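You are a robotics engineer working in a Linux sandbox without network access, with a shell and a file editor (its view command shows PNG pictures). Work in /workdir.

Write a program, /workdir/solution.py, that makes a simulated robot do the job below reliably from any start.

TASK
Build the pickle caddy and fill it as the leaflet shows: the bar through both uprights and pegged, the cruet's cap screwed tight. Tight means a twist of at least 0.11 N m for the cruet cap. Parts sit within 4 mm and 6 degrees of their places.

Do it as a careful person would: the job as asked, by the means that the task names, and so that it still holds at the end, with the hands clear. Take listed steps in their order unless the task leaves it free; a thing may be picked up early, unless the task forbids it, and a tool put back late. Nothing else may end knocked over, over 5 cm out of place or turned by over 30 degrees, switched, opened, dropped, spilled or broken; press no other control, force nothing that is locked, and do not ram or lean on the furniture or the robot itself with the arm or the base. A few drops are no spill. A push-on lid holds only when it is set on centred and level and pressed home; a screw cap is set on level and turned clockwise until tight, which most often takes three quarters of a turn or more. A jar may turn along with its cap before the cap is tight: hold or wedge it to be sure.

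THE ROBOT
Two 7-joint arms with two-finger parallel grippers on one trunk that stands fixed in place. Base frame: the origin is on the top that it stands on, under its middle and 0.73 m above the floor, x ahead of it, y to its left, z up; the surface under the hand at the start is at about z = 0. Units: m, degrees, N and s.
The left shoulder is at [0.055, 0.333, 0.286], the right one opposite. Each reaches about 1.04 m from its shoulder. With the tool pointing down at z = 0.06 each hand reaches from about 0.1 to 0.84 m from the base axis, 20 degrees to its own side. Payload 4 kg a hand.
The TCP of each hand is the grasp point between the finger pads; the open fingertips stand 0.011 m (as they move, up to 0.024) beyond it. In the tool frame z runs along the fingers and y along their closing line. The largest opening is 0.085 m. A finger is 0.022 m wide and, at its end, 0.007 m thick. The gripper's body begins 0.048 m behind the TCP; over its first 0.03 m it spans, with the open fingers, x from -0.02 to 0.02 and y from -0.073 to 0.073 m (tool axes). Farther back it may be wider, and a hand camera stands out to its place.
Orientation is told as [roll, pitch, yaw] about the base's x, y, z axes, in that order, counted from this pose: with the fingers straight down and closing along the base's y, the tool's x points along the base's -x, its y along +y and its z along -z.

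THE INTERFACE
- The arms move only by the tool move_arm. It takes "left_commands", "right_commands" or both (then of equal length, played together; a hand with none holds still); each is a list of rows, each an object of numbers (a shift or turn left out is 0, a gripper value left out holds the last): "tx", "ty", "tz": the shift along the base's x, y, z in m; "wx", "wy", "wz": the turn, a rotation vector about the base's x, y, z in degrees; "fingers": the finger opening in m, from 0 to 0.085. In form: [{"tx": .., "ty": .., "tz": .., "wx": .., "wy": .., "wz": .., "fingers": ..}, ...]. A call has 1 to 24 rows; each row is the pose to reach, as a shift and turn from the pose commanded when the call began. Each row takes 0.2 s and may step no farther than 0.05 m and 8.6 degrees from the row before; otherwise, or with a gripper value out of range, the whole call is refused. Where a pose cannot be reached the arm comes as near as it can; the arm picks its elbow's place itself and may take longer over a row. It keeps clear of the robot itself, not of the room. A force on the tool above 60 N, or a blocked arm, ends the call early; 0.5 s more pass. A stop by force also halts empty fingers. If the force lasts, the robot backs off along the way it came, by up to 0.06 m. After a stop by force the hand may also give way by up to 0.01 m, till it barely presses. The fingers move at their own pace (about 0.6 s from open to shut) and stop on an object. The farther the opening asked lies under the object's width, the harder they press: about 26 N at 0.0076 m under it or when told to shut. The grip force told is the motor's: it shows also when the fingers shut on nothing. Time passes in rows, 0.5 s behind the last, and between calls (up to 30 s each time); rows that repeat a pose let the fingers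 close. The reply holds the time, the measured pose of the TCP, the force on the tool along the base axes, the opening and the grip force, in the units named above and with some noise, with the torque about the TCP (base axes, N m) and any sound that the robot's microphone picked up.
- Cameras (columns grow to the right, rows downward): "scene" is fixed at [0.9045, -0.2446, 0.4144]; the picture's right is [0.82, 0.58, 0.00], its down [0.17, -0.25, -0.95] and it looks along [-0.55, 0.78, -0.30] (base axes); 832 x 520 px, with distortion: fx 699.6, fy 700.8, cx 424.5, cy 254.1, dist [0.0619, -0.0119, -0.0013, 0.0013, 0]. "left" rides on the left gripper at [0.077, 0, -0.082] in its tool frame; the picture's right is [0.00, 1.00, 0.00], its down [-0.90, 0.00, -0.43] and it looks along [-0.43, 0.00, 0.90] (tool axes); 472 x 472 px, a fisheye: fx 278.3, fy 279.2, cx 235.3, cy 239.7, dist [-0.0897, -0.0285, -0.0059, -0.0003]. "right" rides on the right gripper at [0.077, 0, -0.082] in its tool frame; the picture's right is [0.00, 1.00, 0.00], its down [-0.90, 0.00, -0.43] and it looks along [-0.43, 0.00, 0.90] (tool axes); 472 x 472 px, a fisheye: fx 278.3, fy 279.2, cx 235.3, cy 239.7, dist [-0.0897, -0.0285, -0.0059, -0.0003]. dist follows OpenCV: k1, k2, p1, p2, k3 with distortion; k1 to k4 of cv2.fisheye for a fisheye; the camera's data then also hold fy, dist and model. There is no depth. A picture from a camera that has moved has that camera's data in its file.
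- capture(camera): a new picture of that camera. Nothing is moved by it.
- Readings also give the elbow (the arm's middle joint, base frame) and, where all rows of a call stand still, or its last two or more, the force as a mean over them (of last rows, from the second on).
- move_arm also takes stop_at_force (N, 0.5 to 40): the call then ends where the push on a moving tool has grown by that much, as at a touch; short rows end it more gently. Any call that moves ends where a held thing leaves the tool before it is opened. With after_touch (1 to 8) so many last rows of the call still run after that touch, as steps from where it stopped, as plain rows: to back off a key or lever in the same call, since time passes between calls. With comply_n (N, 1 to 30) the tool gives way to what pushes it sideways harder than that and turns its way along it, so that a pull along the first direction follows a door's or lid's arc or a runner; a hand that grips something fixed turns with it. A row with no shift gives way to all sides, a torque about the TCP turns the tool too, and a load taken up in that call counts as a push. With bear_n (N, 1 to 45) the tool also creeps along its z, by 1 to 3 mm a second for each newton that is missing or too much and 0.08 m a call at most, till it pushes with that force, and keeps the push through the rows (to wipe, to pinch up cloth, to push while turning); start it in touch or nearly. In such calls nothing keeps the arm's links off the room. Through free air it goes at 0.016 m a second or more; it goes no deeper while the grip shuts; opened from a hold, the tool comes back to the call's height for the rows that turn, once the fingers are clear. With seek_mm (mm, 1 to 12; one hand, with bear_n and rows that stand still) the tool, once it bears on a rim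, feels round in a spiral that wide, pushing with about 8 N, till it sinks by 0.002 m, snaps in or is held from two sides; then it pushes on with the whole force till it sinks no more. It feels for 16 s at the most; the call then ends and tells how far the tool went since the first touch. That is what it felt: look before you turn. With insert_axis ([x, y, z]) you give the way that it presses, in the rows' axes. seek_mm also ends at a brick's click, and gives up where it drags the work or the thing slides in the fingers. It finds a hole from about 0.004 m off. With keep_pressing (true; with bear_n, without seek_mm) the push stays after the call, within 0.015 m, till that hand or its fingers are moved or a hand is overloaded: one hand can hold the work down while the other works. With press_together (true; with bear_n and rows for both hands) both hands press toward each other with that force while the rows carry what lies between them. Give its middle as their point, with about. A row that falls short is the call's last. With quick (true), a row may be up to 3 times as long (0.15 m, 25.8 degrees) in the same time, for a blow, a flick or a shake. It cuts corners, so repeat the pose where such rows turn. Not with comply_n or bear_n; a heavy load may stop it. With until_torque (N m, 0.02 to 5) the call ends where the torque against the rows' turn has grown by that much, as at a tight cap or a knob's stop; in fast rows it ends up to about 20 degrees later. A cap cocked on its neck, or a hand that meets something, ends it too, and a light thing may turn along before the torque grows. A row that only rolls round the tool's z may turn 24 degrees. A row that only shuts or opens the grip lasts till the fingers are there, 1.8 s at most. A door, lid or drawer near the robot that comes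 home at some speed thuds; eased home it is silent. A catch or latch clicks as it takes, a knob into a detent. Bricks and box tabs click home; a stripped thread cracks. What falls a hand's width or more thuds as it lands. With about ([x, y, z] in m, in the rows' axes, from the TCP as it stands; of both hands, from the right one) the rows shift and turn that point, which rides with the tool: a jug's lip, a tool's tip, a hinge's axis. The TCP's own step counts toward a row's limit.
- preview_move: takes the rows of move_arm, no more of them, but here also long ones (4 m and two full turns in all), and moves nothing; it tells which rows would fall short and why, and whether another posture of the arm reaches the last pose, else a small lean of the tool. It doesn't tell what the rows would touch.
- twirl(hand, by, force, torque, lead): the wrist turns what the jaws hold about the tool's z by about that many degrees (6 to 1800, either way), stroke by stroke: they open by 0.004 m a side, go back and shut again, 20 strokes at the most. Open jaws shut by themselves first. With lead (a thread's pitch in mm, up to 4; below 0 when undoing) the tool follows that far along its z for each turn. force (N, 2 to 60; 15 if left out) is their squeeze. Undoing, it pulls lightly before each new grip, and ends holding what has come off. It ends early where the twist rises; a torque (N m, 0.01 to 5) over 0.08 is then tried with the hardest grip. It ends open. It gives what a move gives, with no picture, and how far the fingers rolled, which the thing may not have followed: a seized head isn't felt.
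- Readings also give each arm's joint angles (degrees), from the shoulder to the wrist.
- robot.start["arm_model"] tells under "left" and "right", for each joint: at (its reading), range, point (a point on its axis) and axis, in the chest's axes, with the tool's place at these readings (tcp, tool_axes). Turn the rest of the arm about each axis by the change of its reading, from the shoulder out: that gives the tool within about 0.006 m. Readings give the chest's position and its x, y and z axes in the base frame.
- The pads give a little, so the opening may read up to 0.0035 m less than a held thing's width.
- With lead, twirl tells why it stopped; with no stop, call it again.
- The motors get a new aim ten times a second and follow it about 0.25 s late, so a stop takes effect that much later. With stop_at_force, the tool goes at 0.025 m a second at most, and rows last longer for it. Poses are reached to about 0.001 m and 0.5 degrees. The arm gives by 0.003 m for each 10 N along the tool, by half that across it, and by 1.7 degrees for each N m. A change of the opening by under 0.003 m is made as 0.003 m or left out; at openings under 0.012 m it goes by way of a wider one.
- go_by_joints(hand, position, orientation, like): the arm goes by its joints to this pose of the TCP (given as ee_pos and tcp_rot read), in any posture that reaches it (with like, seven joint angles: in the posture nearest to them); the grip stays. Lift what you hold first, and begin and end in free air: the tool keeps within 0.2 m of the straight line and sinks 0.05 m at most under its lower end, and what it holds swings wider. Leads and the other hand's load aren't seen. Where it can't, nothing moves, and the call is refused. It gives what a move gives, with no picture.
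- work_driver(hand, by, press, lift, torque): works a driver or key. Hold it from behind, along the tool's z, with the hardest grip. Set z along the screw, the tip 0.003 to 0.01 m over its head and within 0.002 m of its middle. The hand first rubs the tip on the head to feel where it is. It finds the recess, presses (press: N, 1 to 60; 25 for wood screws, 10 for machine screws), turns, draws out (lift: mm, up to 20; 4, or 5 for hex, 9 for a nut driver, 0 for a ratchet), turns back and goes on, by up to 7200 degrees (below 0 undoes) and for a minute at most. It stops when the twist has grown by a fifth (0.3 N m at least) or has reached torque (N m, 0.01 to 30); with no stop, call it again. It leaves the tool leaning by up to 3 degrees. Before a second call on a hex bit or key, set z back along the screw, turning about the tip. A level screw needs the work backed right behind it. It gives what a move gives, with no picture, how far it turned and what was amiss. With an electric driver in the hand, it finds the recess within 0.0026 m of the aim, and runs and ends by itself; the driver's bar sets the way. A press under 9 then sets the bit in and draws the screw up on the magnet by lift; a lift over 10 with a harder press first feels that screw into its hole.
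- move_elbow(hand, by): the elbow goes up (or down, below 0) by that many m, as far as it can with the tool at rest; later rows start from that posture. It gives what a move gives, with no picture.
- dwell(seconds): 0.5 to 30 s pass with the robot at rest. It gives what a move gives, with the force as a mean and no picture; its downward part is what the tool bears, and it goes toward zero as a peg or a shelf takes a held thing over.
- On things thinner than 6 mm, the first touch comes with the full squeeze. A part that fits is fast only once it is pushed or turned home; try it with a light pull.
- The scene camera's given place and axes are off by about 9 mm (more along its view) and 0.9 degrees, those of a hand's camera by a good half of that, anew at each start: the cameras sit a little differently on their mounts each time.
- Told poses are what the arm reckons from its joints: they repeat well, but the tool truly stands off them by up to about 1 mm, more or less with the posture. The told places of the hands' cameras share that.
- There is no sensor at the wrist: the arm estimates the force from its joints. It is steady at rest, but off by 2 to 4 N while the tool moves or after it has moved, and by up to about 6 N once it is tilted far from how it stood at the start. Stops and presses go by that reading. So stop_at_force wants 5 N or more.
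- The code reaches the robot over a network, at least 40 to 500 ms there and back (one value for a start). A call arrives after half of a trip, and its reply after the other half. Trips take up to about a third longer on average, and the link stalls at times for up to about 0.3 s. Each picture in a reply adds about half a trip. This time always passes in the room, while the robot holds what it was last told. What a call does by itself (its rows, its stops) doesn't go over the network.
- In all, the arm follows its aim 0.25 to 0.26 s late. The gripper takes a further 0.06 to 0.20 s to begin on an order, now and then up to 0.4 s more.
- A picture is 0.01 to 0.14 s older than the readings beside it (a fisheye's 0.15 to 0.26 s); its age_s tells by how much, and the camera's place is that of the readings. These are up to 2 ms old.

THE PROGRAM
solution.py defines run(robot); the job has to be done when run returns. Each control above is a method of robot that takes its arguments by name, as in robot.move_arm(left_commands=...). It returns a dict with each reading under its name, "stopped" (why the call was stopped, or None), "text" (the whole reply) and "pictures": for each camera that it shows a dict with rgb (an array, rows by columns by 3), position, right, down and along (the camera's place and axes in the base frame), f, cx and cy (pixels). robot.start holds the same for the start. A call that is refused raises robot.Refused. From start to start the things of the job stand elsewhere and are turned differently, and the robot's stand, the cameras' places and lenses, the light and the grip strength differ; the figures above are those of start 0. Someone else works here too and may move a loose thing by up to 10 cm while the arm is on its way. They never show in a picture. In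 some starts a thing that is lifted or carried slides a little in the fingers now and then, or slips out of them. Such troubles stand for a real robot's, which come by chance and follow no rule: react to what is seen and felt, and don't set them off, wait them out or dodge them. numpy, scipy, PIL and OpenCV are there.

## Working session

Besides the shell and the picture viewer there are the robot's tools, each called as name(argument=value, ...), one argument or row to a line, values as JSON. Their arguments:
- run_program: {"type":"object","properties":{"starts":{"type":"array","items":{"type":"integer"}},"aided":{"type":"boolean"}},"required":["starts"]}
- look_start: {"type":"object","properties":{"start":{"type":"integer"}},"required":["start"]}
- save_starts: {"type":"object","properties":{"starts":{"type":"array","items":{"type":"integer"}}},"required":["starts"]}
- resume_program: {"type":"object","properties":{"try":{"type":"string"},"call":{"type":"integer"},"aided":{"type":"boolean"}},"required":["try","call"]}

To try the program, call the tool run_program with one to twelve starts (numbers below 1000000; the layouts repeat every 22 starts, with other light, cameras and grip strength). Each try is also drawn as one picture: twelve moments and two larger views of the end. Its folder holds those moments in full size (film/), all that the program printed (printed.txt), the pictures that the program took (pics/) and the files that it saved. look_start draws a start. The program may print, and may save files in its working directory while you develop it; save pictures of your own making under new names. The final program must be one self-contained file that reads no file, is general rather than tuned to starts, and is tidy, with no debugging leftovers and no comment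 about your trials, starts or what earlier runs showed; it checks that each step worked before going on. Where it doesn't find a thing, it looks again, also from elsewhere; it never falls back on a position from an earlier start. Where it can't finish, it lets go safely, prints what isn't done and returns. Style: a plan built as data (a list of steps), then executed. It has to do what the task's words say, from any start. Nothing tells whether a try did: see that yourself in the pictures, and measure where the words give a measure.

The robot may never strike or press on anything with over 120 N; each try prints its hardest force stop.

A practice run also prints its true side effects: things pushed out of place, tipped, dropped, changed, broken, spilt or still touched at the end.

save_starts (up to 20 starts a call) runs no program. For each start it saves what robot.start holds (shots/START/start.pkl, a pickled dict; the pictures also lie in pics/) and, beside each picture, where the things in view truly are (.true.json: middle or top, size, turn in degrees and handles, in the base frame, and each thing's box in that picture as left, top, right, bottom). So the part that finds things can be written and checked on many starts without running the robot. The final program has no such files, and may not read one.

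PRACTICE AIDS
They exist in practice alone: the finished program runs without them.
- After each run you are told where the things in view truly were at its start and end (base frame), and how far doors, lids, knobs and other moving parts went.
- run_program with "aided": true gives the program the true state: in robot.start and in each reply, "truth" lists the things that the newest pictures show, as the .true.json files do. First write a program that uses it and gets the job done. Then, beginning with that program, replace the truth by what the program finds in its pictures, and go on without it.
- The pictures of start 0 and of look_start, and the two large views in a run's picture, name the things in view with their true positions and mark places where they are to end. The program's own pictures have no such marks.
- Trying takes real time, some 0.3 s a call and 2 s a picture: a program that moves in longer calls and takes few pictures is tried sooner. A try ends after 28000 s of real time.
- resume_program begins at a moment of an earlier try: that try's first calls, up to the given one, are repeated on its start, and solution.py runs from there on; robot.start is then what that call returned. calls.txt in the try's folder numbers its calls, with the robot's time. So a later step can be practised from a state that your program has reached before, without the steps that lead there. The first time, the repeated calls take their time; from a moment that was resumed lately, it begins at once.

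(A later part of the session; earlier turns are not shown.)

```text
{'stopped': None, 'text': "left hand would fall short: row 1 (row 1: the arm would meet the robot's body; short by 0.038 m and 0.0 degrees; no clear posture reaches the last pose from here)", 'left hand would fall short': "row 1 (row 1: the arm would meet the robot's body; short by 0.038 m and 0.0 degrees; no clear posture reaches the last pose from here)", 'pictures': {}} 1.0710904598236084
right t 3.5 [ 0.4  -0.22  0.33] err [0.3 0.9 0.2] [0.1, 0.0, -0.1] F [-1.3, -0.6, 1.7] op 0.0851 0.1 [25.2, 6.7, 8.4, 95.1, -1.1, 78.3, 163.3] None
left t 6.2 [0.3  0.85 0.28] err [-0.2  0.3 -0.6] [-0.1, -0.2, -10.0] F [-0.7, 0.2, 1.1] op 0.0851 0.1 [-50.0, 40.1, 34.6, 58.0, -21.7, 87.5, -91.3] None
left t 8.8 [0.33 0.62 0.28] err [-0.1  0.1  0.4] [0.0, 0.0, -19.9] F [-0.4, -0.9, -0.9] op 0.0851 0.0 [-20.6, 14.8, 34.2, 96.6, -8.7, 71.3, -103.4] None
left t 11.9 [0.33 0.4  0.28] err [-0.8 -0.2 -0.2] [0.2, 0.1, -90.0] F [-0.5, -1.5, -0.8] op 0.0851 0.0 [-0.6, -2.4, 13.6, 114.2, 0.6, 68.0, -76.1] None
left t 14.3 [0.34 0.22 0.28] err [-0.5  0.3  0. ] [-0.1, 0.1, -110.0] F [-0.7, -2.0, -0.1] op 0.0851 0.0 [16.1, 1.4, -5.2, 110.4, 0.2, 68.3, -91.4] None
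left t 17.5 [0.37 0.4  0.28] err [-0.3  0.9  0. ] [0.2, 0.0, 180.0] F [1.0, 0.3, -0.9] op 0.0851 0.1 [-3.4, 3.3, 10.5, 108.5, -0.9, 68.4, 14.3] None
left t 20.2 [0.36 0.64 0.28] err [-0.3  0.2  0. ] [0.1, -0.1, -180.0] F [0.4, 1.2, -1.4] op 0.0851 0.1 [-29.4, 18.8, 23.2, 90.0, -7.6, 72.9, 53.7] None
left t 22.7 [0.34 0.86 0.28] err [-0.4  0.6 -0.4] [0.1, -0.1, 180.0] F [-2.2, -0.7, -0.4] op 0.0851 0.1 [-53.5, 43.4, 22.6, 48.7, -15.2, 90.3, 70.3] None
left t 26.4 [0.28 0.95 0.26] err [-0.5 -0.4  0.8] [0.1, -14.9, 90.1] F [-0.5, -1.9, -0.1] op 0.0851 0.0 [-65.0, 40.2, 6.5, 58.4, 1.2, 67.5, 159.0] None
left t 29.0 [0.3889 0.731  0.2   ] err [-0.1 -0.8  0.2] [-0.1, 0.1, 110.0] F [-0.9, -0.5, -1.0] op 0.0851 0.0 [-45.9, 33.2, 8.3, 81.1, -5.1, 66.1, 124.9] None
left t 32.9 [0.3627 0.659  0.2   ] err [0.3 0.2 0.3] [-0.1, 0.3, -149.9] F [-0.4, -0.3, 0.2] op 0.0851 0.1 [-24.4, 26.6, 33.7, 96.7, -16.5, 61.4, 33.1] None
left t 36.9 [0.4381 0.6457 0.2   ] err [-0.   0.4  0.1] [0.0, 0.0, -49.9] F [-1.4, -0.8, -0.4] op 0.0851 0.0 [-6.7, 39.0, 57.4, 87.7, -33.8, 72.2, -61.1] None

start 7: the program ran to its end; ended at 37 s after 26 calls; force stops 0; side effects: none; picture: runs/007_start7/film.png
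truly, at the start (base frame, m): caddy base middle [0.363, 0.609, 0.024], turned -95.0 degrees; white pickle crock middle [0.253, 0.405, 0.038], turned -65.0 degrees; blue pickle crock middle [0.492, 0.935, 0.033], turned -23.0 degrees; soy cruet middle [0.294, 0.21, 0.037], turned -93.0 degrees; chilli shaker middle [0.302, 0.898, 0.052], turned 142.0 degrees; caddy upright middle [0.39, 0.4, 0.085], turned 90.0 degrees; locking peg middle [0.42, 0.31, 0.038], turned 90.0 degrees; caddy upright middle [0.39, 0.8, 0.085], turned 90.0 degrees; locking peg middle [0.42, 0.89, 0.038], turned 90.0 degrees; carrying bar middle [0.218, 0.691, 0.02], turned -89.0 degrees; white crock lid middle [0.305, 0.284, 0.025], turned -93.0 degrees; blue crock lid middle [0.198, 0.863, 0.025], turned -175.0 degrees; cruet cap middle [0.151, 0.297, 0.014], turned -119.0 degrees; pickle caddy leaflet middle [0.046, 0.649, 0.133], turned 89.0 degrees; teal t-shirt middle [0.278, -0.14, 0.022], its own corners (two of the hem, then the upper outer ends) [[0.329, -0.117, 0.003], [0.274, -0.146, 0.002], [0.246, -0.078, 0.001], [0.322, -0.255, 0.002]], the middle of its top edge [0.233, -0.175, 0.002], 22% lying open; black board middle [0.32, 0.6, 0.015], turned 90.0 degrees
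truly, at the end (base frame, m): caddy base middle [0.363, 0.609, 0.024], turned -95.0 degrees; white pickle crock middle [0.253, 0.405, 0.038], turned -65.0 degrees; blue pickle crock middle [0.492, 0.935, 0.033], turned -23.0 degrees; soy cruet middle [0.294, 0.21, 0.037], turned -93.0 degrees; chilli shaker middle [0.302, 0.898, 0.052], turned 142.0 degrees; caddy upright middle [0.39, 0.4, 0.085], turned 90.0 degrees; locking peg middle [0.42, 0.31, 0.038], turned 90.0 degrees; caddy upright middle [0.39, 0.8, 0.085], turned 90.0 degrees; locking peg middle [0.42, 0.89, 0.038], turned 90.0 degrees; carrying bar middle [0.218, 0.691, 0.02], turned -89.0 degrees; white crock lid middle [0.305, 0.284, 0.025], turned -93.0 degrees; blue crock lid middle [0.198, 0.863, 0.025], turned -175.0 degrees; cruet cap middle [0.151, 0.297, 0.014], turned -119.0 degrees; black board middle [0.32, 0.6, 0.015], turned 90.0 degrees; teal t-shirt middle [0.278, -0.14, 0.022], its own corners (two of the hem, then the upper outer ends) [[0.329, -0.117, 0.003], [0.274, -0.146, 0.002], [0.246, -0.078, 0.001], [0.322, -0.255, 0.002]], the middle of its top edge [0.233, -0.175, 0.002], 22% lying open; pickle caddy leaflet middle [0.046, 0.649, 0.133], turned 89.0 degrees
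 another posture of the arm reaches the last pose)', 'left hand would fall short': 'row 2, 3 (row 2: joint 4 at its end (1 is at the shoulder); short by 0.405 m and 0.0 degrees; another posture of the arm reaches the last pose)', 'pictures': {}} 0.9669647216796875
{'stopped': None, 'text': "left hand would fall short: row 1 (row 1: the arm would meet the robot's body; short by 0.045 m and 0.0 degrees; no clear posture reaches the last pose from here)", 'left hand would fall short': "row 1 (row 1: the arm would meet the robot's body; short by 0.045 m and 0.0 degrees; no clear posture reaches the last pose from here)", 'pictures': {}} 0.6085636615753174
right t 3.6 [ 0.4  -0.22  0.33] err [ 0.3 -0.2 -0.3] [0.0, 0.0, 0.0] F [-1.0, 0.7, -0.8] op 0.0853 0.0 [22.9, 6.7, 6.0, 95.2, -0.7, 78.2, 163.1] None
left t 5.4 [0.3  0.85 0.28] err [ 0.4 -0.4 -0.3] [-0.2, 0.1, -10.0] F [0.2, 0.6, -0.4] op 0.0853 0.1 [-61.6, 38.1, 8.1, 57.0, -5.0, 85.4, -101.6] None
left t 8.0 [0.33 0.62 0.28] err [-0.2  0.   0.6] [0.0, 0.0, -19.8] F [0.7, 2.8, -0.5] op 0.0853 0.0 [-45.0, 13.6, 2.9, 95.8, -0.7, 70.6, -112.2] None
left t 11.2 [0.33 0.4  0.28] err [-0.8  0.1  0. ] [-0.1, 0.0, -90.0] F [0.4, 1.4, -0.2] op 0.0853 0.1 [-29.2, -1.4, -13.9, 113.2, -0.4, 68.3, -74.5] None
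left t 13.8 [0.34 0.22 0.28] err [-0.4 -0.5  0.3] [-0.1, 0.2, -110.0] F [-0.6, 2.2, -1.4] op 0.0853 0.1 [-9.6, 2.5, -32.1, 109.7, 1.6, 68.3, -93.0] None
left t 17.0 [0.37 0.4  0.28] err [-0.3  0.3  0.2] [0.2, -0.2, -179.9] F [0.5, -0.8, -0.2] op 0.0853 0.0 [-37.5, 4.8, -26.2, 107.4, 2.1, 68.5, 10.4] None
left t 19.8 [0.36 0.64 0.28] err [-0.8  0.1  0. ] [0.1, -0.1, -179.9] F [0.3, 1.0, 0.4] op 0.0853 0.1 [-55.0, 19.0, -12.2, 89.0, 4.2, 72.6, 42.1] None
left t 22.1 [0.34 0.86 0.28] err [-0.6  0.5 -0.7] [0.2, -0.1, -179.8] F [1.6, 0.0, 0.0] op 0.0853 0.1 [-65.1, 43.3, -7.1, 47.8, 4.9, 89.4, 59.7] None
left t 25.9 [0.28 0.95 0.26] err [-0.6  0.3  0.4] [-0.2, -15.0, 90.2] F [1.0, 0.2, -0.2] op 0.0853 0.0 [-78.8, 42.6, -24.4, 57.7, 24.6, 70.0, 146.1] None
left t 28.7 [0.3459 0.656  0.2   ] err [-0.2 -0.7  0.1] [-0.2, -0.2, 110.0] F [0.4, 1.6, 0.0] op 0.0853 0.0 [-66.5, 25.1, -24.9, 98.0, 12.1, 59.3, 107.5] None
left t 32.7 [0.3197 0.584  0.2   ] err [-0.2  0.1  0.1] [-0.2, -0.2, -149.7] F [0.9, 1.7, -2.5] op 0.0853 0.1 [-49.0, 15.1, -5.7, 110.5, 2.1, 54.6, 12.0] None
left t 36.7 [0.3951 0.5707 0.2   ] err [0.1 0.1 0.4] [0.1, 0.1, -50.1] F [-1.7, 2.2, -0.6] op 0.0853 0.0 [-25.2, 20.6, 14.2, 102.5, -5.8, 57.5, -88.2] None

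start 9: the program ran to its end; ended at 37 s after 26 calls; force stops 0; side effects: none; picture: runs/007_start9/film.png
truly, at the start (base frame, m): caddy base middle [0.415, 0.665, 0.024], turned 18.0 degrees; white pickle crock middle [0.36, 0.491, 0.038], turned -62.0 degrees; blue pickle crock middle [0.325, 0.907, 0.038], turned -14.0 degrees; soy cruet middle [0.497, 0.265, 0.037], turned -95.0 degrees; chilli shaker middle [0.386, 0.975, 0.052], turned 1.0 degrees; caddy upright middle [0.44, 0.45, 0.085], turned 90.0 degrees; locking peg middle [0.47, 0.36, 0.038], turned 90.0 degrees; caddy upright middle [0.44, 0.85, 0.085], turned 90.0 degrees; locking peg middle [0.47, 0.94, 0.038], turned 90.0 degrees; carrying bar middle [0.26, 0.62, 0.02], turned -89.0 degrees; white crock lid middle [0.372, 0.352, 0.025], turned 135.0 degrees; blue crock lid middle [0.194, 0.911, 0.016], turned 26.0 degrees; cruet cap middle [0.206, 0.366, 0.02], turned -123.0 degrees; black board middle [0.37, 0.65, 0.015], turned 90.0 degrees; teal t-shirt middle [0.328, -0.09, 0.022], its own corners (two of the hem, then the upper outer ends) [[0.379, -0.067, 0.003], [0.324, -0.096, 0.002], [0.296, -0.028, 0.001], [0.372, -0.205, 0.002]], the middle of its top edge [0.283, -0.125, 0.002], 22% lying open; pickle caddy leaflet middle [0.088, 0.643, 0.133], turned 89.0 degrees
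truly, at the end (base frame, m): caddy base middle [0.415, 0.665, 0.024], turned 18.0 degrees; white pickle crock middle [0.36, 0.491, 0.038], turned -62.0 degrees; blue pickle crock middle [0.325, 0.907, 0.038], turned -14.0 degrees; soy cruet middle [0.497, 0.265, 0.037], turned -95.0 degrees; chilli shaker middle [0.386, 0.975, 0.052], turned 1.0 degrees; caddy upright middle [0.44, 0.45, 0.085], turned 90.0 degrees; locking peg middle [0.47, 0.36, 0.038], turned 90.0 degrees; caddy upright middle [0.44, 0.85, 0.085], turned 90.0 degrees; locking peg middle [0.47, 0.94, 0.038], turned 90.0 degrees; carrying bar middle [0.26, 0.62, 0.02], turned -89.0 degrees; white crock lid middle [0.372, 0.352, 0.025], turned 135.0 degrees; blue crock lid middle [0.194, 0.911, 0.016], turned 26.0 degrees; cruet cap middle [0.206, 0.366, 0.02], turned -123.0 degrees; black board middle [0.37, 0.65, 0.015], turned 90.0 degrees; teal t-shirt middle [0.328, -0.09, 0.022], its own corners (two of the hem, then the upper outer ends) [[0.379, -0.067, 0.003], [0.324, -0.096, 0.002], [0.296, -0.028, 0.001], [0.372, -0.205, 0.002]], the middle of its top edge [0.283, -0.125, 0.002], 22% lying open; folded yellow t-shirt middle [0.385, -0.395, 0.031], turned 91.0 degrees
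and 0.0 degrees; another posture of the arm reaches the last pose)', 'left hand would fall short': 'row 2, 3 (row 2: joint 4, 6 at its end (1 is at the shoulder); short by 0.206 m and 0.0 degrees; another posture of the arm reaches the last pose)', 'pictures': {}} 1.0942142009735107
{'stopped': None, 'text': "left hand would fall short: row 1 (row 1: the arm would meet the robot's body; short by 0.033 m and 0.0 degrees; no clear posture reaches the last pose from here)", 'left hand would fall short': "row 1 (row 1: the arm would meet the robot's body; short by 0.033 m and 0.0 degrees; no clear posture reaches the last pose from here)", 'pictures': {}} 0.579679012298584
right t 3.3 [ 0.4  -0.22  0.33] err [-0.2  0.9 -0.1] [0.1, 0.0, -0.1] F [-1.9, 0.7, -1.3] op 0.0853 0.0 [27.3, 6.6, 10.9, 95.3, -1.4, 78.3, 163.7] None
left t 6.0 [0.3  0.85 0.28] err [0.  0.2 0.2] [-0.1, 0.0, -10.2] F [-0.2, 0.3, 1.1] op 0.0853 0.1 [-48.9, 40.5, 36.9, 57.8, -23.0, 88.0, -90.3] None
left t 8.5 [0.33 0.62 0.28] err [0.  0.  0.2] [0.2, 0.1, -19.7] F [0.9, 1.0, 0.3] op 0.0853 0.0 [-18.3, 14.9, 37.0, 96.9, -9.3, 71.1, -102.9] None
left t 11.7 [0.33 0.4  0.28] err [-0.5 -0.4  0.3] [0.1, 0.2, -89.9] F [1.2, 1.1, 0.4] op 0.0853 0.1 [2.1, -2.5, 16.0, 114.2, 0.9, 68.0, -76.5] None
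left t 14.0 [0.34 0.22 0.28] err [-0.1 -0.2  0.4] [-0.1, -0.1, -109.8] F [0.7, 0.0, 0.3] op 0.0853 0.0 [18.4, 1.4, -2.8, 110.4, -0.1, 68.3, -91.4] None
left t 17.2 [0.37 0.4  0.28] err [-0.3  0.2 -0.4] [-0.3, 0.0, 180.0] F [0.8, -0.3, -0.3] op 0.0853 0.0 [-0.7, 3.1, 12.8, 108.7, -0.5, 68.1, 13.7] None
left t 19.7 [0.36 0.64 0.28] err [-0.3  0.4  0.1] [0.0, -0.1, 180.0] F [0.5, -0.2, 1.4] op 0.0853 0.0 [-30.0, 18.7, 22.2, 90.0, -7.2, 72.8, 53.4] None
left t 22.0 [0.34 0.86 0.28] err [-0.3  0.2 -0.7] [-0.1, -0.1, 179.9] F [1.7, -1.0, 1.3] op 0.0853 0.1 [-53.7, 43.1, 21.9, 49.2, -14.7, 89.8, 70.1] None
left t 25.8 [0.28 0.95 0.26] err [-0.2 -0.3 -0.2] [0.2, -15.0, 90.2] F [-0.9, 0.9, 0.6] op 0.0853 0.2 [-65.0, 40.2, 6.3, 58.6, 1.6, 67.3, 158.6] None
left t 28.5 [0.3979 0.712  0.2   ] err [-0.3 -0.3 -0.5] [0.2, 0.0, 110.1] F [1.2, -0.1, 0.6] op 0.0853 0.1 [-45.0, 32.3, 5.9, 82.6, -3.3, 65.4, 121.3] None
left t 32.4 [0.3717 0.64   0.2   ] err [-0.1 -0.1 -0.1] [0.1, 0.2, -150.1] F [1.5, -0.1, 0.6] op 0.0853 0.1 [-23.7, 25.2, 30.6, 98.2, -14.6, 60.4, 29.3] None
left t 36.3 [0.4471 0.6267 0.2   ] err [0.1 0.3 0.1] [-0.1, 0.0, -50.1] F [-0.1, 0.0, 0.8] op 0.0853 0.1 [-4.6, 37.9, 56.0, 88.6, -32.5, 71.2, -64.1] None

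start 10: the program ran to its end; ended at 31 s after 26 calls; force stops 0; side effects: none; picture: runs/007_start10/film.png
truly, at the start (base frame, m): caddy base middle [0.391, 0.643, 0.024], turned 91.0 degrees; white pickle crock middle [0.538, 0.443, 0.035], turned 120.0 degrees; blue pickle crock middle [0.535, 0.678, 0.034], turned 76.0 degrees; soy cruet middle [0.453, 0.298, 0.049], turned 4.0 degrees; chilli shaker middle [0.396, 1.072, 0.017], turned -1.0 degrees; caddy upright middle [0.446, 0.445, 0.085], turned 91.0 degrees; locking peg middle [0.478, 0.355, 0.038], turned 91.0 degrees; caddy upright middle [0.436, 0.844, 0.085], turned 91.0 degrees; locking peg middle [0.464, 0.935, 0.038], turned 91.0 degrees; carrying bar middle [0.261, 0.64, 0.02], turned 91.0 degrees; white crock lid middle [0.293, 0.356, 0.025], turned 91.0 degrees; blue crock lid middle [0.178, 0.914, 0.013], turned -39.0 degrees; cruet cap middle [0.253, 0.46, 0.026], turned 91.0 degrees; teal t-shirt middle [0.328, -0.09, 0.022], its own corners (two of the hem, then the upper outer ends) [[0.379, -0.067, 0.003], [0.324, -0.096, 0.002], [0.296, -0.028, 0.001], [0.372, -0.205, 0.002]], the middle of its top edge [0.283, -0.125, 0.002], 22% lying open; black board middle [0.371, 0.643, 0.015], turned 91.0 degrees; pickle caddy leaflet middle [0.095, 0.65, 0.133], turned 90.0 degrees
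truly, at the end (base frame, m): caddy base middle [0.391, 0.643, 0.024], turned 91.0 degrees; white pickle crock middle [0.538, 0.443, 0.035], turned 120.0 degrees; blue pickle crock middle [0.535, 0.678, 0.034], turned 76.0 degrees; soy cruet middle [0.453, 0.298, 0.049], turned 4.0 degrees; chilli shaker middle [0.396, 1.072, 0.017], turned -1.0 degrees; caddy upright middle [0.446, 0.445, 0.085], turned 91.0 degrees; locking peg middle [0.478, 0.355, 0.038], turned 91.0 degrees; caddy upright middle [0.436, 0.844, 0.085], turned 91.0 degrees; locking peg middle [0.464, 0.935, 0.038], turned 91.0 degrees; carrying bar middle [0.261, 0.64, 0.02], turned 91.0 degrees; white crock lid middle [0.293, 0.356, 0.025], turned 91.0 degrees; blue crock lid middle [0.178, 0.914, 0.013], turned -39.0 degrees; cruet cap middle [0.253, 0.46, 0.026], turned 91.0 degrees; black board middle [0.371, 0.643, 0.015], turned 91.0 degrees; teal t-shirt middle [0.328, -0.09, 0.022], its own corners (two of the hem, then the upper outer ends) [[0.379, -0.067, 0.003], [0.324, -0.096, 0.002], [0.296, -0.028, 0.001], [0.372, -0.205, 0.002]], the middle of its top edge [0.283, -0.125, 0.002], 22% lying open; pickle caddy leaflet middle [0.095, 0.65, 0.133], turned 90.0 degrees
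nd 0.0 degrees; another posture of the arm reaches the last pose)', 'left hand would fall short': 'row 2, 3 (row 2: joint 6 at its end (1 is at the shoulder); short by 0.22 m and 0.0 degrees; another posture of the arm reaches the last pose)', 'pictures': {}} 0.6897385120391846
{'stopped': None, 'text': "left hand would fall short: row 1 (row 1: the arm would meet the robot's body; short by 0.044 m and 0.0 degrees; no clear posture reaches the last pose from here)", 'left hand would fall short': "row 1 (row 1: the arm would meet the robot's body; short by 0.044 m and 0.0 degrees; no clear posture reaches the last pose from here)", 'pictures': {}} 0.3346531391143799
right t 2.7 [ 0.4  -0.22  0.33] err [0.3 0.4 0.3] [0.0, -0.1, -0.1] F [-0.9, 0.2, -1.2] op 0.0853 0.1 [23.0, 6.6, 5.9, 95.1, -0.7, 78.2, 162.9] None
left t 5.2 [0.3  0.85 0.28] err [-0.2  0.7 -0.7] [0.0, 0.0, -10.1] F [-0.6, 0.5, 0.0] op 0.0853 0.0 [-48.7, 40.7, 37.6, 57.9, -23.5, 88.1, -90.1] None
left t 7.2 [0.33 0.62 0.28] err [-0.2 -0.1  0.1] [0.0, 0.1, -19.8] F [-0.3, -0.1, -0.4] op 0.0853 0.1 [-17.9, 15.2, 37.9, 96.7, -9.7, 71.5, -102.3] None
left t 9.9 [0.33 0.4  0.28] err [-0.2  0.1 -0.2] [0.0, 0.2, -90.0] F [-0.5, 1.2, 0.4] op 0.0853 0.1 [2.8, -2.4, 16.8, 114.2, 1.0, 68.1, -76.4] None
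left t 11.7 [0.34 0.22 0.28] err [-0.1 -0.6  0. ] [0.0, 0.1, -110.1] F [-0.8, 1.1, -0.2] op 0.0853 0.1 [19.3, 1.3, -2.1, 110.5, 0.1, 68.2, -91.4] None
left t 14.5 [0.37 0.4  0.28] err [-0.1  1.  -0.1] [0.1, 0.1, -180.0] F [-0.2, 0.5, 0.3] op 0.0853 0.0 [-0.3, 3.1, 13.8, 108.7, -0.9, 68.2, 14.4] None
left t 16.6 [0.36 0.64 0.28] err [ 0.2  0.4 -0.3] [0.1, 0.1, -180.0] F [0.4, 1.5, 0.3] op 0.0853 0.1 [-31.4, 18.6, 20.5, 90.1, -6.9, 72.5, 52.9] None
left t 18.7 [0.34 0.86 0.28] err [-0.1  0.2 -0.4] [0.1, 0.2, -180.0] F [0.7, -0.3, -0.9] op 0.0853 0.0 [-54.3, 43.1, 20.5, 49.0, -14.0, 89.8, 69.7] None
left t 22.0 [0.28 0.95 0.26] err [-0.1  0.4 -0.9] [0.2, -15.1, 89.9] F [0.6, 1.4, 0.4] op 0.0853 0.1 [-65.6, 40.3, 4.9, 58.5, 2.6, 67.2, 158.3] None
left t 24.4 [0.3739 0.69   0.2   ] err [-0.2 -0.5 -0.3] [0.2, -0.1, 110.0] F [0.2, 0.2, 0.1] op 0.0853 0.1 [-44.9, 28.3, 6.1, 89.6, -3.1, 62.4, 121.8] None
left t 27.8 [0.3477 0.618  0.2   ] err [ 0.1 -0.2  0.1] [0.1, 0.3, -150.2] F [-0.3, 0.8, 0.3] op 0.0853 0.0 [-24.1, 20.9, 28.4, 104.1, -11.8, 57.6, 27.4] None
left t 31.3 [0.4231 0.6047 0.2   ] err [ 0.5  0.3 -0.4] [0.2, 0.1, -50.1] F [0.2, 1.1, -0.4] op 0.0853 0.0 [-3.3, 32.3, 52.6, 95.4, -27.6, 66.0, -66.8] None

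start 11: the program ran to its end; ended at 33 s after 26 calls; force stops 0; side effects: none; picture: runs/007_start11/film.png
truly, at the start (base frame, m): caddy base middle [0.341, 0.6, 0.024], turned 91.0 degrees; white pickle crock middle [0.491, 0.632, 0.033], turned 32.0 degrees; blue pickle crock middle [0.298, 0.772, 0.038], turned -29.0 degrees; soy cruet middle [0.455, 0.216, 0.037], turned -67.0 degrees; chilli shaker middle [0.358, 0.904, 0.052], turned -159.0 degrees; caddy upright middle [0.395, 0.401, 0.085], turned 91.0 degrees; locking peg middle [0.427, 0.312, 0.038], turned 91.0 degrees; caddy upright middle [0.386, 0.801, 0.085], turned 91.0 degrees; locking peg middle [0.414, 0.892, 0.038], turned 91.0 degrees; carrying bar middle [0.211, 0.598, 0.02], turned 91.0 degrees; white crock lid middle [0.303, 0.233, 0.023], turned -4.0 degrees; blue crock lid middle [0.215, 0.787, 0.025], turned 173.0 degrees; cruet cap middle [0.164, 0.355, 0.021], turned 170.0 degrees; folded yellow t-shirt middle [0.335, -0.445, 0.031], turned 91.0 degrees; pickle caddy leaflet middle [0.045, 0.6, 0.133], turned 90.0 degrees; black board middle [0.321, 0.6, 0.015], turned 91.0 degrees
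truly, at the end (base frame, m): caddy base middle [0.341, 0.6, 0.024], turned 91.0 degrees; white pickle crock middle [0.491, 0.632, 0.033], turned 32.0 degrees; blue pickle crock middle [0.298, 0.772, 0.038], turned -29.0 degrees; soy cruet middle [0.455, 0.216, 0.037], turned -67.0 degrees; chilli shaker middle [0.358, 0.904, 0.052], turned -159.0 degrees; caddy upright middle [0.395, 0.401, 0.085], turned 91.0 degrees; locking peg middle [0.427, 0.312, 0.038], turned 91.0 degrees; caddy upright middle [0.386, 0.801, 0.085], turned 91.0 degrees; locking peg middle [0.414, 0.892, 0.038], turned 91.0 degrees; carrying bar middle [0.211, 0.598, 0.02], turned 91.0 degrees; white crock lid middle [0.303, 0.233, 0.023], turned -4.0 degrees; blue crock lid middle [0.215, 0.787, 0.025], turned 173.0 degrees; cruet cap middle [0.164, 0.355, 0.021], turned 170.0 degrees; black board middle [0.321, 0.6, 0.015], turned 91.0 degrees; teal t-shirt middle [0.278, -0.14, 0.022], its own corners (two of the hem, then the upper outer ends) [[0.329, -0.117, 0.003], [0.274, -0.146, 0.002], [0.246, -0.078, 0.001], [0.322, -0.255, 0.002]], the middle of its top edge [0.233, -0.175, 0.002], 22% lying open; pickle caddy leaflet middle [0.045, 0.6, 0.133], turned 90.0 degrees
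of the arm reaches the last pose)', 'left hand would fall short': 'row 2, 3 (row 2: joint 4 at its end (1 is at the shoulder); short by 0.388 m and 0.0 degrees; another posture of the arm reaches the last pose)', 'pictures': {}} 0.8788714408874512
{'stopped': None, 'text': 'left hand would fall short: row 1 (row 1: joint 4 at its end (1 is at the shoulder); short by 0.066 m and 0.0 degrees; no clear posture reaches the last pose from here)', 'left hand would fall short': 'row 1 (row 1: joint 4 at its end (1 is at the shoulder); short by 0.066 m and 0.0 degrees; no clear posture reaches the last pose from here)', 'pictures': {}} 0.6189901828765869
right t 2.8 [ 0.4  -0.22  0.33] err [ 0.6 -0.5 -0.1] [0.0, 0.0, 0.0] F [-1.8, 0.3, 1.0] op 0.0852 0.0 [-39.6, 25.4, -83.4, 93.4, 25.3, 84.1, 134.1] None
left t 4.3 [0.3  0.85 0.28] err [ 0.4 -0.6  0. ] [0.0, 0.1, -9.8] F [-0.6, -1.2, -1.5] op 0.0852 0.1 [-55.9, 38.5, 20.4, 57.6, -12.5, 85.8, -97.1] None
left t 6.6 [0.33 0.62 0.28] err [-0.1 -0.1 -0.1] [0.2, 0.0, -19.9] F [-0.7, -1.9, 0.4] op 0.0852 0.0 [-33.0, 13.6, 17.9, 96.6, -4.3, 70.3, -108.2] None
left t 9.5 [0.33 0.4  0.28] err [-0.1 -0.5 -0.1] [0.2, 0.0, -89.9] F [0.0, 0.8, -1.0] op 0.0852 0.1 [-15.5, -1.9, -0.7, 113.7, -0.1, 68.0, -75.3] None
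left t 11.8 [0.34 0.22 0.28] err [ 0.2 -0.3 -0.1] [0.1, 0.0, -109.8] F [-0.4, -0.4, -0.1] op 0.0852 0.1 [2.7, 1.8, -19.1, 110.1, 0.7, 68.1, -92.2] None
left t 14.8 [0.37 0.4  0.28] err [ 0.2  0.4 -0.4] [0.0, 0.0, 179.9] F [-1.1, -1.0, -1.1] op 0.0852 0.0 [-16.2, 3.7, -3.3, 108.1, 0.2, 68.3, 12.9] None
left t 17.3 [0.36 0.64 0.28] err [ 0.2  0.3 -0.7] [0.0, 0.0, 179.9] F [0.0, -1.1, -0.8] op 0.0852 0.1 [-41.8, 18.2, 6.0, 89.7, -2.0, 72.2, 48.1] None
left t 19.6 [0.34 0.86 0.28] err [ 0.  -0.1 -0.3] [0.0, 0.0, 179.9] F [0.4, -1.5, -0.5] op 0.0852 0.1 [-58.9, 42.5, 8.6, 48.9, -5.8, 88.9, 65.4] None
left t 23.1 [0.28 0.95 0.26] err [-0.4  0.1  0. ] [0.0, -15.3, 90.2] F [0.3, -1.9, -1.8] op 0.0852 0.0 [-71.7, 40.5, -8.1, 58.7, 12.4, 67.4, 152.5] None
left t 25.7 [0.3239 0.647  0.2   ] err [-0.1 -0.8 -0.7] [0.1, -0.3, 110.0] F [-2.0, -0.4, -0.6] op 0.0852 0.0 [-57.0, 21.0, -9.2, 102.2, 4.3, 57.1, 116.0] None
left t 29.4 [0.2977 0.575  0.2   ] err [-0.3 -0.4 -0.4] [0.3, 0.0, -150.1] F [-0.9, -1.1, -0.2] op 0.0852 0.0 [-38.5, 12.1, 9.3, 114.7, -2.7, 53.4, 19.4] None
left t 33.1 [0.3731 0.5617 0.2   ] err [ 0.3 -0.3 -0.3] [-0.1, -0.1, -49.9] F [-0.8, -1.0, -0.2] op 0.0852 0.1 [-16.5, 18.7, 26.3, 107.0, -9.9, 56.6, -83.0] None

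start 12: the program ran to its end; ended at 33 s after 26 calls; force stops 0; side effects: none; picture: runs/007_start12/film.png
truly, at the start (base frame, m): caddy base middle [0.452, 0.703, 0.024], turned -104.0 degrees; white pickle crock middle [0.348, 0.51, 0.038], turned 108.0 degrees; blue pickle crock middle [0.302, 0.821, 0.038], turned -84.0 degrees; soy cruet middle [0.483, 0.213, 0.023], turned 1.0 degrees; chilli shaker middle [0.215, 0.999, 0.052], turned 119.0 degrees; caddy upright middle [0.43, 0.451, 0.085], turned 90.0 degrees; locking peg middle [0.46, 0.361, 0.038], turned 90.0 degrees; caddy upright middle [0.428, 0.851, 0.085], turned 90.0 degrees; locking peg middle [0.458, 0.941, 0.038], turned 90.0 degrees; carrying bar middle [0.249, 0.65, 0.02], turned 90.0 degrees; white crock lid middle [0.324, 0.356, 0.025], turned 0.0 degrees; blue crock lid middle [0.201, 0.926, 0.023], turned 174.0 degrees; cruet cap middle [0.153, 0.344, 0.012], turned -27.0 degrees; teal t-shirt middle [0.328, -0.09, 0.022], its own corners (two of the hem, then the upper outer ends) [[0.379, -0.067, 0.003], [0.324, -0.096, 0.002], [0.296, -0.028, 0.001], [0.372, -0.205, 0.002]], the middle of its top edge [0.283, -0.125, 0.002], 22% lying open; black board middle [0.359, 0.651, 0.015], turned 90.0 degrees
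truly, at the end (base frame, m): caddy base middle [0.452, 0.703, 0.024], turned -104.0 degrees; white pickle crock middle [0.348, 0.51, 0.038], turned 108.0 degrees; blue pickle crock middle [0.302, 0.821, 0.038], turned -84.0 degrees; soy cruet middle [0.483, 0.213, 0.023], turned 1.0 degrees; chilli shaker middle [0.215, 0.999, 0.052], turned 119.0 degrees; caddy upright middle [0.43, 0.451, 0.085], turned 90.0 degrees; locking peg middle [0.46, 0.361, 0.038], turned 90.0 degrees; caddy upright middle [0.428, 0.851, 0.085], turned 90.0 degrees; locking peg middle [0.458, 0.941, 0.038], turned 90.0 degrees; carrying bar middle [0.249, 0.65, 0.02], turned 90.0 degrees; white crock lid middle [0.324, 0.356, 0.025], turned 0.0 degrees; blue crock lid middle [0.201, 0.926, 0.023], turned 174.0 degrees; cruet cap middle [0.153, 0.344, 0.012], turned -27.0 degrees; black board middle [0.359, 0.651, 0.015], turned 90.0 degrees; teal t-shirt middle [0.328, -0.09, 0.022], its own corners (two of the hem, then the upper outer ends) [[0.379, -0.067, 0.003], [0.324, -0.096, 0.002], [0.296, -0.028, 0.001], [0.372, -0.205, 0.002]], the middle of its top edge [0.283, -0.125, 0.002], 22% lying open; folded yellow t-shirt middle [0.385, -0.395, 0.031], turned 91.0 degrees
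egrees; another posture of the arm reaches the last pose)', 'left hand would fall short': 'row 2, 3 (row 2: joint 4, 6 at its end (1 is at the shoulder); short by 0.16 m and 0.0 degrees; another posture of the arm reaches the last pose)', 'pictures': {}} 0.995842456817627
{'stopped': None, 'text': "left hand would fall short: row 1 (row 1: the arm would meet the robot's body; short by 0.039 m and 0.0 degrees; no clear posture reaches the last pose from here)", 'left hand would fall short': "row 1 (row 1: the arm would meet the robot's body; short by 0.039 m and 0.0 degrees; no clear posture reaches the last pose from here)", 'pictures': {}} 0.5806922912597656
right t 2.9 [ 0.4  -0.22  0.33] err [ 0.3  0.2 -0.7] [0.0, 0.0, 0.0] F [-1.0, 2.3, 0.2] op 0.0853 0.2 [23.2, 6.7, 6.2, 95.2, -0.7, 78.2, 163.1] None
left t 5.8 [0.3  0.85 0.28] err [-0.8  0.  -0.5] [-0.1, -0.1, -10.0] F [1.0, 1.2, -0.2] op 0.0853 0.1 [-49.7, 40.3, 35.3, 57.9, -22.1, 87.8, -91.0] None
left t 8.0 [0.33 0.62 0.28] err [-0.5 -0.7  0.2] [0.1, -0.2, -19.8] F [1.0, 1.8, -0.6] op 0.0853 0.0 [-19.9, 14.6, 35.0, 97.1, -8.9, 71.0, -103.2] None
left t 10.7 [0.33 0.4  0.28] err [-0.3  0.4 -0.3] [0.3, 0.0, -90.0] F [0.3, 0.4, 0.2] op 0.0853 0.1 [0.0, -2.5, 14.4, 114.3, 0.6, 67.8, -75.9] None
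left t 12.7 [0.34 0.22 0.28] err [-1.  -0.3  0.4] [0.0, 0.3, -110.2] F [-0.2, 1.3, 0.3] op 0.0853 0.1 [17.0, 1.3, -4.8, 110.5, 0.4, 68.3, -91.7] None
left t 15.5 [0.37 0.4  0.28] err [-0.4  0.8 -0.1] [0.2, -0.1, 179.9] F [0.3, 0.9, -0.2] op 0.0853 0.0 [-2.6, 3.4, 11.4, 108.4, -0.9, 68.5, 14.4] None
left t 17.8 [0.36 0.64 0.28] err [-0.4  0.6  0.2] [0.2, -0.1, 180.0] F [0.6, -0.7, -1.7] op 0.0853 0.0 [-33.5, 18.6, 17.5, 89.7, -5.8, 72.9, 52.0] None
left t 19.9 [0.34 0.86 0.28] err [-0.3  0.  -0.4] [0.2, -0.1, 180.0] F [0.7, -0.2, -1.2] op 0.0853 0.1 [-55.2, 43.1, 18.1, 48.6, -12.3, 90.0, 68.8] None
left t 23.2 [0.28 0.95 0.26] err [-0.9  0.2  0.3] [0.1, -14.8, 89.9] F [0.8, -0.3, -0.6] op 0.0853 0.0 [-67.0, 40.4, 2.1, 58.1, 4.4, 67.8, 157.5] None
left t 25.5 [0.4349 0.75   0.2   ] err [-0.3  0.   0. ] [-0.1, 0.0, 109.9] F [1.1, 1.8, -0.4] op 0.0853 0.1 [-47.1, 39.0, 2.5, 70.1, -1.7, 70.9, 119.7] None
left t 29.1 [0.4087 0.678  0.2   ] err [-0.3 -0.2 -0.1] [0.1, 0.0, -150.1] F [0.8, 0.1, 0.1] op 0.0853 0.0 [-27.8, 31.5, 27.6, 87.2, -15.6, 65.2, 28.7] None
left t 32.6 [0.4841 0.6647 0.2   ] err [-0.2  0.4 -0.3] [0.1, 0.2, -50.1] F [-0.2, -0.4, -0.2] op 0.0853 0.0 [-11.6, 42.8, 51.2, 77.0, -33.1, 75.3, -66.7] None

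start 13: the program ran to its end; ended at 39 s after 26 calls; force stops 0; side effects: none; picture: runs/007_start13/film.png
truly, at the start (base frame, m): caddy base middle [0.405, 0.593, 0.024], turned -75.0 degrees; white pickle crock middle [0.469, 0.256, 0.038], turned 148.0 degrees; blue pickle crock middle [0.335, 0.935, 0.038], turned 64.0 degrees; soy cruet middle [0.248, 0.32, 0.049], turned -123.0 degrees; chilli shaker middle [0.456, 0.762, 0.052], turned -112.0 degrees; caddy upright middle [0.39, 0.4, 0.085], turned 90.0 degrees; locking peg middle [0.42, 0.31, 0.038], turned 90.0 degrees; caddy upright middle [0.39, 0.8, 0.085], turned 90.0 degrees; locking peg middle [0.42, 0.89, 0.038], turned 90.0 degrees; carrying bar middle [0.21, 0.6, 0.02], turned 90.0 degrees; white crock lid middle [0.301, 0.223, 0.02], turned -168.0 degrees; blue crock lid middle [0.136, 0.86, 0.013], turned 10.0 degrees; cruet cap middle [0.172, 0.646, 0.026], turned -93.0 degrees; folded yellow t-shirt middle [0.335, -0.445, 0.031], turned 91.0 degrees; pickle caddy leaflet middle [0.041, 0.601, 0.133], turned 91.0 degrees; folded yellow t-shirt middle [0.325, -0.449, 0.01], turned 89.0 degrees
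truly, at the end (base frame, m): caddy base middle [0.405, 0.593, 0.024], turned -75.0 degrees; white pickle crock middle [0.469, 0.256, 0.038], turned 148.0 degrees; blue pickle crock middle [0.335, 0.935, 0.038], turned 64.0 degrees; soy cruet middle [0.248, 0.32, 0.049], turned -123.0 degrees; chilli shaker middle [0.456, 0.762, 0.052], turned -112.0 degrees; caddy upright middle [0.39, 0.4, 0.085], turned 90.0 degrees; locking peg middle [0.42, 0.31, 0.038], turned 90.0 degrees; caddy upright middle [0.39, 0.8, 0.085], turned 90.0 degrees; locking peg middle [0.42, 0.89, 0.038], turned 90.0 degrees; carrying bar middle [0.21, 0.6, 0.02], turned 90.0 degrees; white crock lid middle [0.301, 0.223, 0.02], turned -168.0 degrees; blue crock lid middle [0.136, 0.86, 0.013], turned 10.0 degrees; cruet cap middle [0.172, 0.646, 0.026], turned -93.0 degrees; black board middle [0.32, 0.6, 0.015], turned 90.0 degrees; teal t-shirt middle [0.278, -0.14, 0.022], its own corners (two of the hem, then the upper outer ends) [[0.329, -0.117, 0.003], [0.274, -0.146, 0.002], [0.246, -0.078, 0.001], [0.322, -0.255, 0.002]], the middle of its top edge [0.233, -0.175, 0.002], 22% lying open; folded yellow t-shirt middle [0.335, -0.445, 0.031], turned 91.0 degrees
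re of the arm reaches the last pose)', 'left hand would fall short': 'row 2, 3 (row 2: joint 4 at its end (1 is at the shoulder); short by 0.392 m and 0.0 degrees; another posture of the arm reaches the last pose)', 'pictures': {}} 1.1970996856689453
{'stopped': None, 'text': 'left hand would fall short: row 1 (row 1: joint 4 at its end (1 is at the shoulder); short by 0.051 m and 0.0 degrees; no clear posture reaches the last pose from here)', 'left hand would fall short': 'row 1 (row 1: joint 4 at its end (1 is at the shoulder); short by 0.051 m and 0.0 degrees; no clear posture reaches the last pose from here)', 'pictures': {}} 0.6588618755340576
right t 3.3 [ 0.4  -0.22  0.33] err [ 0.5 -0.4  0. ] [0.2, 0.0, -0.1] F [-0.9, -1.2, -1.6] op 0.0851 0.1 [-37.7, 19.9, -74.6, 93.5, 19.1, 81.4, 141.0] None
left t 5.1 [0.3  0.85 0.28] err [ 0.7 -0.2 -0.2] [-0.1, 0.0, -9.9] F [0.1, -1.3, 0.3] op 0.0851 0.1 [-60.2, 38.1, 11.0, 57.2, -6.8, 85.3, -100.6] None
left t 8.0 [0.33 0.62 0.28] err [ 0.4 -0.7 -0.4] [-0.1, -0.1, -20.1] F [1.6, -0.6, -0.6] op 0.0851 0.1 [-42.5, 13.7, 6.0, 95.9, -1.6, 70.6, -111.0] None
left t 11.3 [0.33 0.4  0.28] err [-0.7  0.2 -0.1] [0.2, 0.1, -90.1] F [0.0, -1.2, 1.5] op 0.0851 0.1 [-26.3, -1.7, -11.1, 113.5, -0.3, 67.9, -74.6] None
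left t 13.9 [0.34 0.22 0.28] err [ 0.5 -0.9 -0.3] [-0.2, 0.0, -109.8] F [-0.6, -0.9, 1.9] op 0.0851 0.1 [-7.1, 2.5, -29.3, 109.7, 1.3, 68.3, -92.8] None
left t 17.3 [0.37 0.4  0.28] err [0.  0.5 0.1] [0.0, 0.0, -179.8] F [1.0, 0.1, 1.0] op 0.0851 0.0 [-33.7, 4.5, -22.1, 107.5, 1.8, 68.4, 10.8] None
left t 20.3 [0.36 0.64 0.28] err [-0.2  0.4 -0.4] [0.0, 0.0, -179.8] F [0.9, -1.6, 2.4] op 0.0851 0.0 [-52.0, 18.7, -8.1, 89.2, 2.7, 72.3, 43.3] None
left t 23.0 [0.34 0.86 0.28] err [-0.2 -0.3  0. ] [0.0, 0.0, -179.8] F [1.4, -0.8, 1.7] op 0.0851 0.1 [-64.3, 42.9, -5.3, 48.2, 3.6, 89.1, 60.1] None
left t 27.2 [0.28 0.95 0.26] err [-0.2  0.2 -0.1] [-0.1, -15.0, 90.2] F [2.2, 0.7, 0.0] op 0.0851 0.0 [-77.2, 42.0, -20.7, 57.8, 21.9, 69.4, 147.5] None
left t 30.3 [0.3879 0.64   0.2   ] err [-0.1  0.   0.5] [-0.1, -0.2, 110.1] F [-1.0, -1.0, 0.3] op 0.0851 0.0 [-57.9, 26.8, -21.1, 94.4, 10.9, 60.7, 103.3] None
left t 34.5 [0.3617 0.568  0.2   ] err [ 0.5 -0.1  0.3] [0.1, 0.1, -149.9] F [0.8, 0.1, -0.4] op 0.0851 0.1 [-37.9, 17.2, 0.8, 107.2, -0.4, 55.5, 8.7] None
left t 38.6 [0.4371 0.5547 0.2   ] err [ 0.6  0.2 -0.2] [0.0, -0.1, -50.0] F [1.4, -0.1, -0.6] op 0.0851 0.0 [-16.9, 24.2, 20.0, 97.7, -9.5, 59.7, -90.0] None

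start 17: the program ran to its end; ended at 30 s after 26 calls; force stops 0; side effects: none; picture: runs/007_start17/film.png
truly, at the start (base frame, m): caddy base middle [0.421, 0.609, 0.024], turned -111.0 degrees; white pickle crock middle [0.543, 0.427, 0.032], turned -115.0 degrees; blue pickle crock middle [0.512, 0.855, 0.038], turned 3.0 degrees; soy cruet middle [0.464, 0.233, 0.023], turned 0.0 degrees; chilli shaker middle [0.305, 0.872, 0.052], turned -175.0 degrees; caddy upright middle [0.44, 0.45, 0.085], turned 90.0 degrees; locking peg middle [0.47, 0.36, 0.038], turned 90.0 degrees; caddy upright middle [0.44, 0.85, 0.085], turned 90.0 degrees; locking peg middle [0.47, 0.94, 0.038], turned 90.0 degrees; carrying bar middle [0.26, 0.65, 0.02], turned 90.0 degrees; white crock lid middle [0.336, 0.268, 0.019], turned -175.0 degrees; blue crock lid middle [0.195, 0.935, 0.016], turned 143.0 degrees; cruet cap middle [0.178, 0.366, 0.014], turned -30.0 degrees; pickle caddy leaflet middle [0.094, 0.66, 0.133], turned 91.0 degrees; black board middle [0.37, 0.65, 0.015], turned 90.0 degrees; teal t-shirt middle [0.328, -0.09, 0.022], its own corners (two of the hem, then the upper outer ends) [[0.379, -0.067, 0.003], [0.324, -0.096, 0.002], [0.296, -0.028, 0.001], [0.372, -0.205, 0.002]], the middle of its top edge [0.283, -0.125, 0.002], 22% lying open
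truly, at the end (base frame, m): caddy base middle [0.421, 0.609, 0.024], turned -111.0 degrees; white pickle crock middle [0.543, 0.427, 0.032], turned -115.0 degrees; blue pickle crock middle [0.512, 0.855, 0.038], turned 3.0 degrees; soy cruet middle [0.464, 0.233, 0.023], turned 0.0 degrees; chilli shaker middle [0.305, 0.872, 0.052], turned -175.0 degrees; caddy upright middle [0.44, 0.45, 0.085], turned 90.0 degrees; locking peg middle [0.47, 0.36, 0.038], turned 90.0 degrees; caddy upright middle [0.44, 0.85, 0.085], turned 90.0 degrees; locking peg middle [0.47, 0.94, 0.038], turned 90.0 degrees; carrying bar middle [0.26, 0.65, 0.02], turned 90.0 degrees; white crock lid middle [0.336, 0.268, 0.019], turned -175.0 degrees; blue crock lid middle [0.195, 0.935, 0.016], turned 143.0 degrees; cruet cap middle [0.178, 0.366, 0.014], turned -30.0 degrees; black board middle [0.37, 0.65, 0.015], turned 90.0 degrees; teal t-shirt middle [0.328, -0.09, 0.022], its own corners (two of the hem, then the upper outer ends) [[0.379, -0.067, 0.003], [0.324, -0.096, 0.002], [0.296, -0.028, 0.001], [0.372, -0.205, 0.002]], the middle of its top edge [0.283, -0.125, 0.002], 22% lying open; folded yellow t-shirt middle [0.385, -0.395, 0.031], turned 91.0 degrees
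y 0.401 m and 0.0 degrees; another posture of the arm reaches the last pose)', 'left hand would fall short': 'row 2, 3 (row 2: joint 4 at its end (1 is at the shoulder); short by 0.401 m and 0.0 degrees; another posture of the arm reaches the last pose)', 'pictures': {}} 0.7772772312164307
{'stopped': None, 'text': "left hand would fall short: row 1 (row 1: the arm would meet the robot's body; short by 0.043 m and 0.0 degrees; no clear posture reaches the last pose from here)", 'left hand would fall short': "row 1 (row 1: the arm would meet the robot's body; short by 0.043 m and 0.0 degrees; no clear posture reaches the last pose from here)", 'pictures': {}} 0.4554433822631836
right t 2.9 [ 0.4  -0.22  0.33] err [0.3 0.9 0. ] [0.0, 0.0, 0.0] F [-0.3, -0.4, 1.1] op 0.0853 0.0 [23.9, 6.7, 6.9, 95.1, -0.8, 78.2, 163.1] None
left t 4.2 [0.3  0.85 0.28] err [-0.3 -0.5 -0.5] [-0.2, 0.2, -9.9] F [0.3, 0.1, 0.3] op 0.0853 0.1 [-58.8, 38.3, 14.3, 57.2, -8.7, 85.6, -99.3] None
left t 6.3 [0.33 0.62 0.28] err [-0.5  0.1  0.4] [0.3, 0.2, -20.1] F [1.8, 1.4, 0.2] op 0.0853 0.1 [-40.0, 13.4, 9.0, 96.2, -2.0, 70.3, -110.6] None
left t 8.9 [0.33 0.4  0.28] err [-0.5 -0.2 -0.1] [0.1, 0.4, -90.1] F [1.5, 1.0, 0.7] op 0.0853 0.1 [-23.3, -1.7, -8.7, 113.5, 0.2, 68.0, -75.3] None
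left t 10.7 [0.34 0.22 0.28] err [-0.6  0.2 -0.1] [0.1, 0.3, -109.9] F [0.8, 0.6, 0.5] op 0.0853 0.1 [-4.4, 2.1, -26.7, 110.1, 1.3, 68.1, -92.8] None
left t 13.4 [0.37 0.4  0.28] err [-0.1  0.3  0.1] [0.2, 0.2, -179.8] F [2.5, 0.7, 1.2] op 0.0853 0.1 [-23.4, 3.8, -10.9, 108.0, 0.6, 68.1, 12.2] None
left t 15.6 [0.36 0.64 0.28] err [-0.5  0.1 -0.7] [0.2, 0.2, -179.8] F [0.9, -0.1, 0.6] op 0.0853 0.1 [-47.9, 18.4, -2.1, 89.5, 0.4, 72.2, 45.6] None
left t 17.6 [0.34 0.86 0.28] err [-0.5 -0.7 -0.3] [0.0, -0.1, -179.8] F [0.1, 0.5, 1.1] op 0.0853 0.0 [-61.6, 42.5, 1.7, 48.6, -1.1, 88.9, 62.7] None
left t 20.8 [0.28 0.95 0.26] err [-0.9  0.3 -0.1] [0.2, -15.0, 89.8] F [0.1, 1.0, 0.8] op 0.0853 0.0 [-74.5, 41.3, -14.4, 57.9, 17.1, 68.7, 150.4] None
left t 23.3 [0.4039 0.656  0.2   ] err [-0.1 -0.6  0.4] [0.1, 0.0, 109.8] F [2.2, 0.1, 0.3] op 0.0853 0.0 [-53.3, 28.9, -14.7, 89.8, 8.0, 62.4, 106.8] None
left t 26.7 [0.3777 0.584  0.2   ] err [-0.3 -0.6  0.1] [0.1, 0.3, -149.8] F [0.8, 0.6, -0.1] op 0.0853 0.0 [-33.0, 19.6, 7.8, 103.8, -3.3, 56.5, 11.9] None
left t 30.2 [0.4531 0.5707 0.2   ] err [0.3 0.  0.1] [0.1, 0.1, -50.0] F [1.8, 0.2, -0.2] op 0.0853 0.1 [-12.5, 27.7, 28.3, 93.7, -14.3, 62.2, -85.1] None
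```

```bash
cd /workdir; ls runs; head -4 runs/*start1/printed.txt | cut -c1-900
```

```text
002_start1
004_start0
005_start8
006_start8
007_start1
007_start10
007_start11
007_start12
007_start13
007_start17
007_start2
007_start3
007_start4
007_start6
007_start7
007_start9
{'stopped': None, 'text': 'every row is in reach', 'every row is in reach': '', 'pictures': {}} 0.2774055004119873
{'stopped': None, 'text': 'left hand would fall short: row 2, 3 (row 2: joint 4, 6 at its end (1 is at the shoulder); short by 0.291 m and 0.0 degrees; another posture of the arm reaches the last pose)', 'left hand would fall short': 'row 2, 3 (row 2: joint 4, 6 at its end (1 is at the shoulder); short by 0.291 m and 0.0 degrees; another posture of the arm reaches the last pose)', 'pictures': {}} 0.5227522850036621
{'stopped': None, 'text': "left hand would fall short: row 1 (row 1: the arm would meet the robot's body; short by 0.059 m and 0.0 degrees; no clear posture reaches the last pose from here)", 'left hand would fall short': "row 1 (row 1: the arm would meet the robot's body; short by 0.059 m and 0.0 degrees; no clear posture reaches the last pose from here)", 'pictures': {}} 0.35021233558654785
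right t 2.7 [ 0.4  -0.22  0.33] err [-0.2  0.6  0.3] [0.0, 0.0, 0.0] F [0.6, 1.1, -0.1] op 0.0851 0.0 [23.9, 6.6, 6.9, 95.1, -0.8, 78.3, 163.1] None
```

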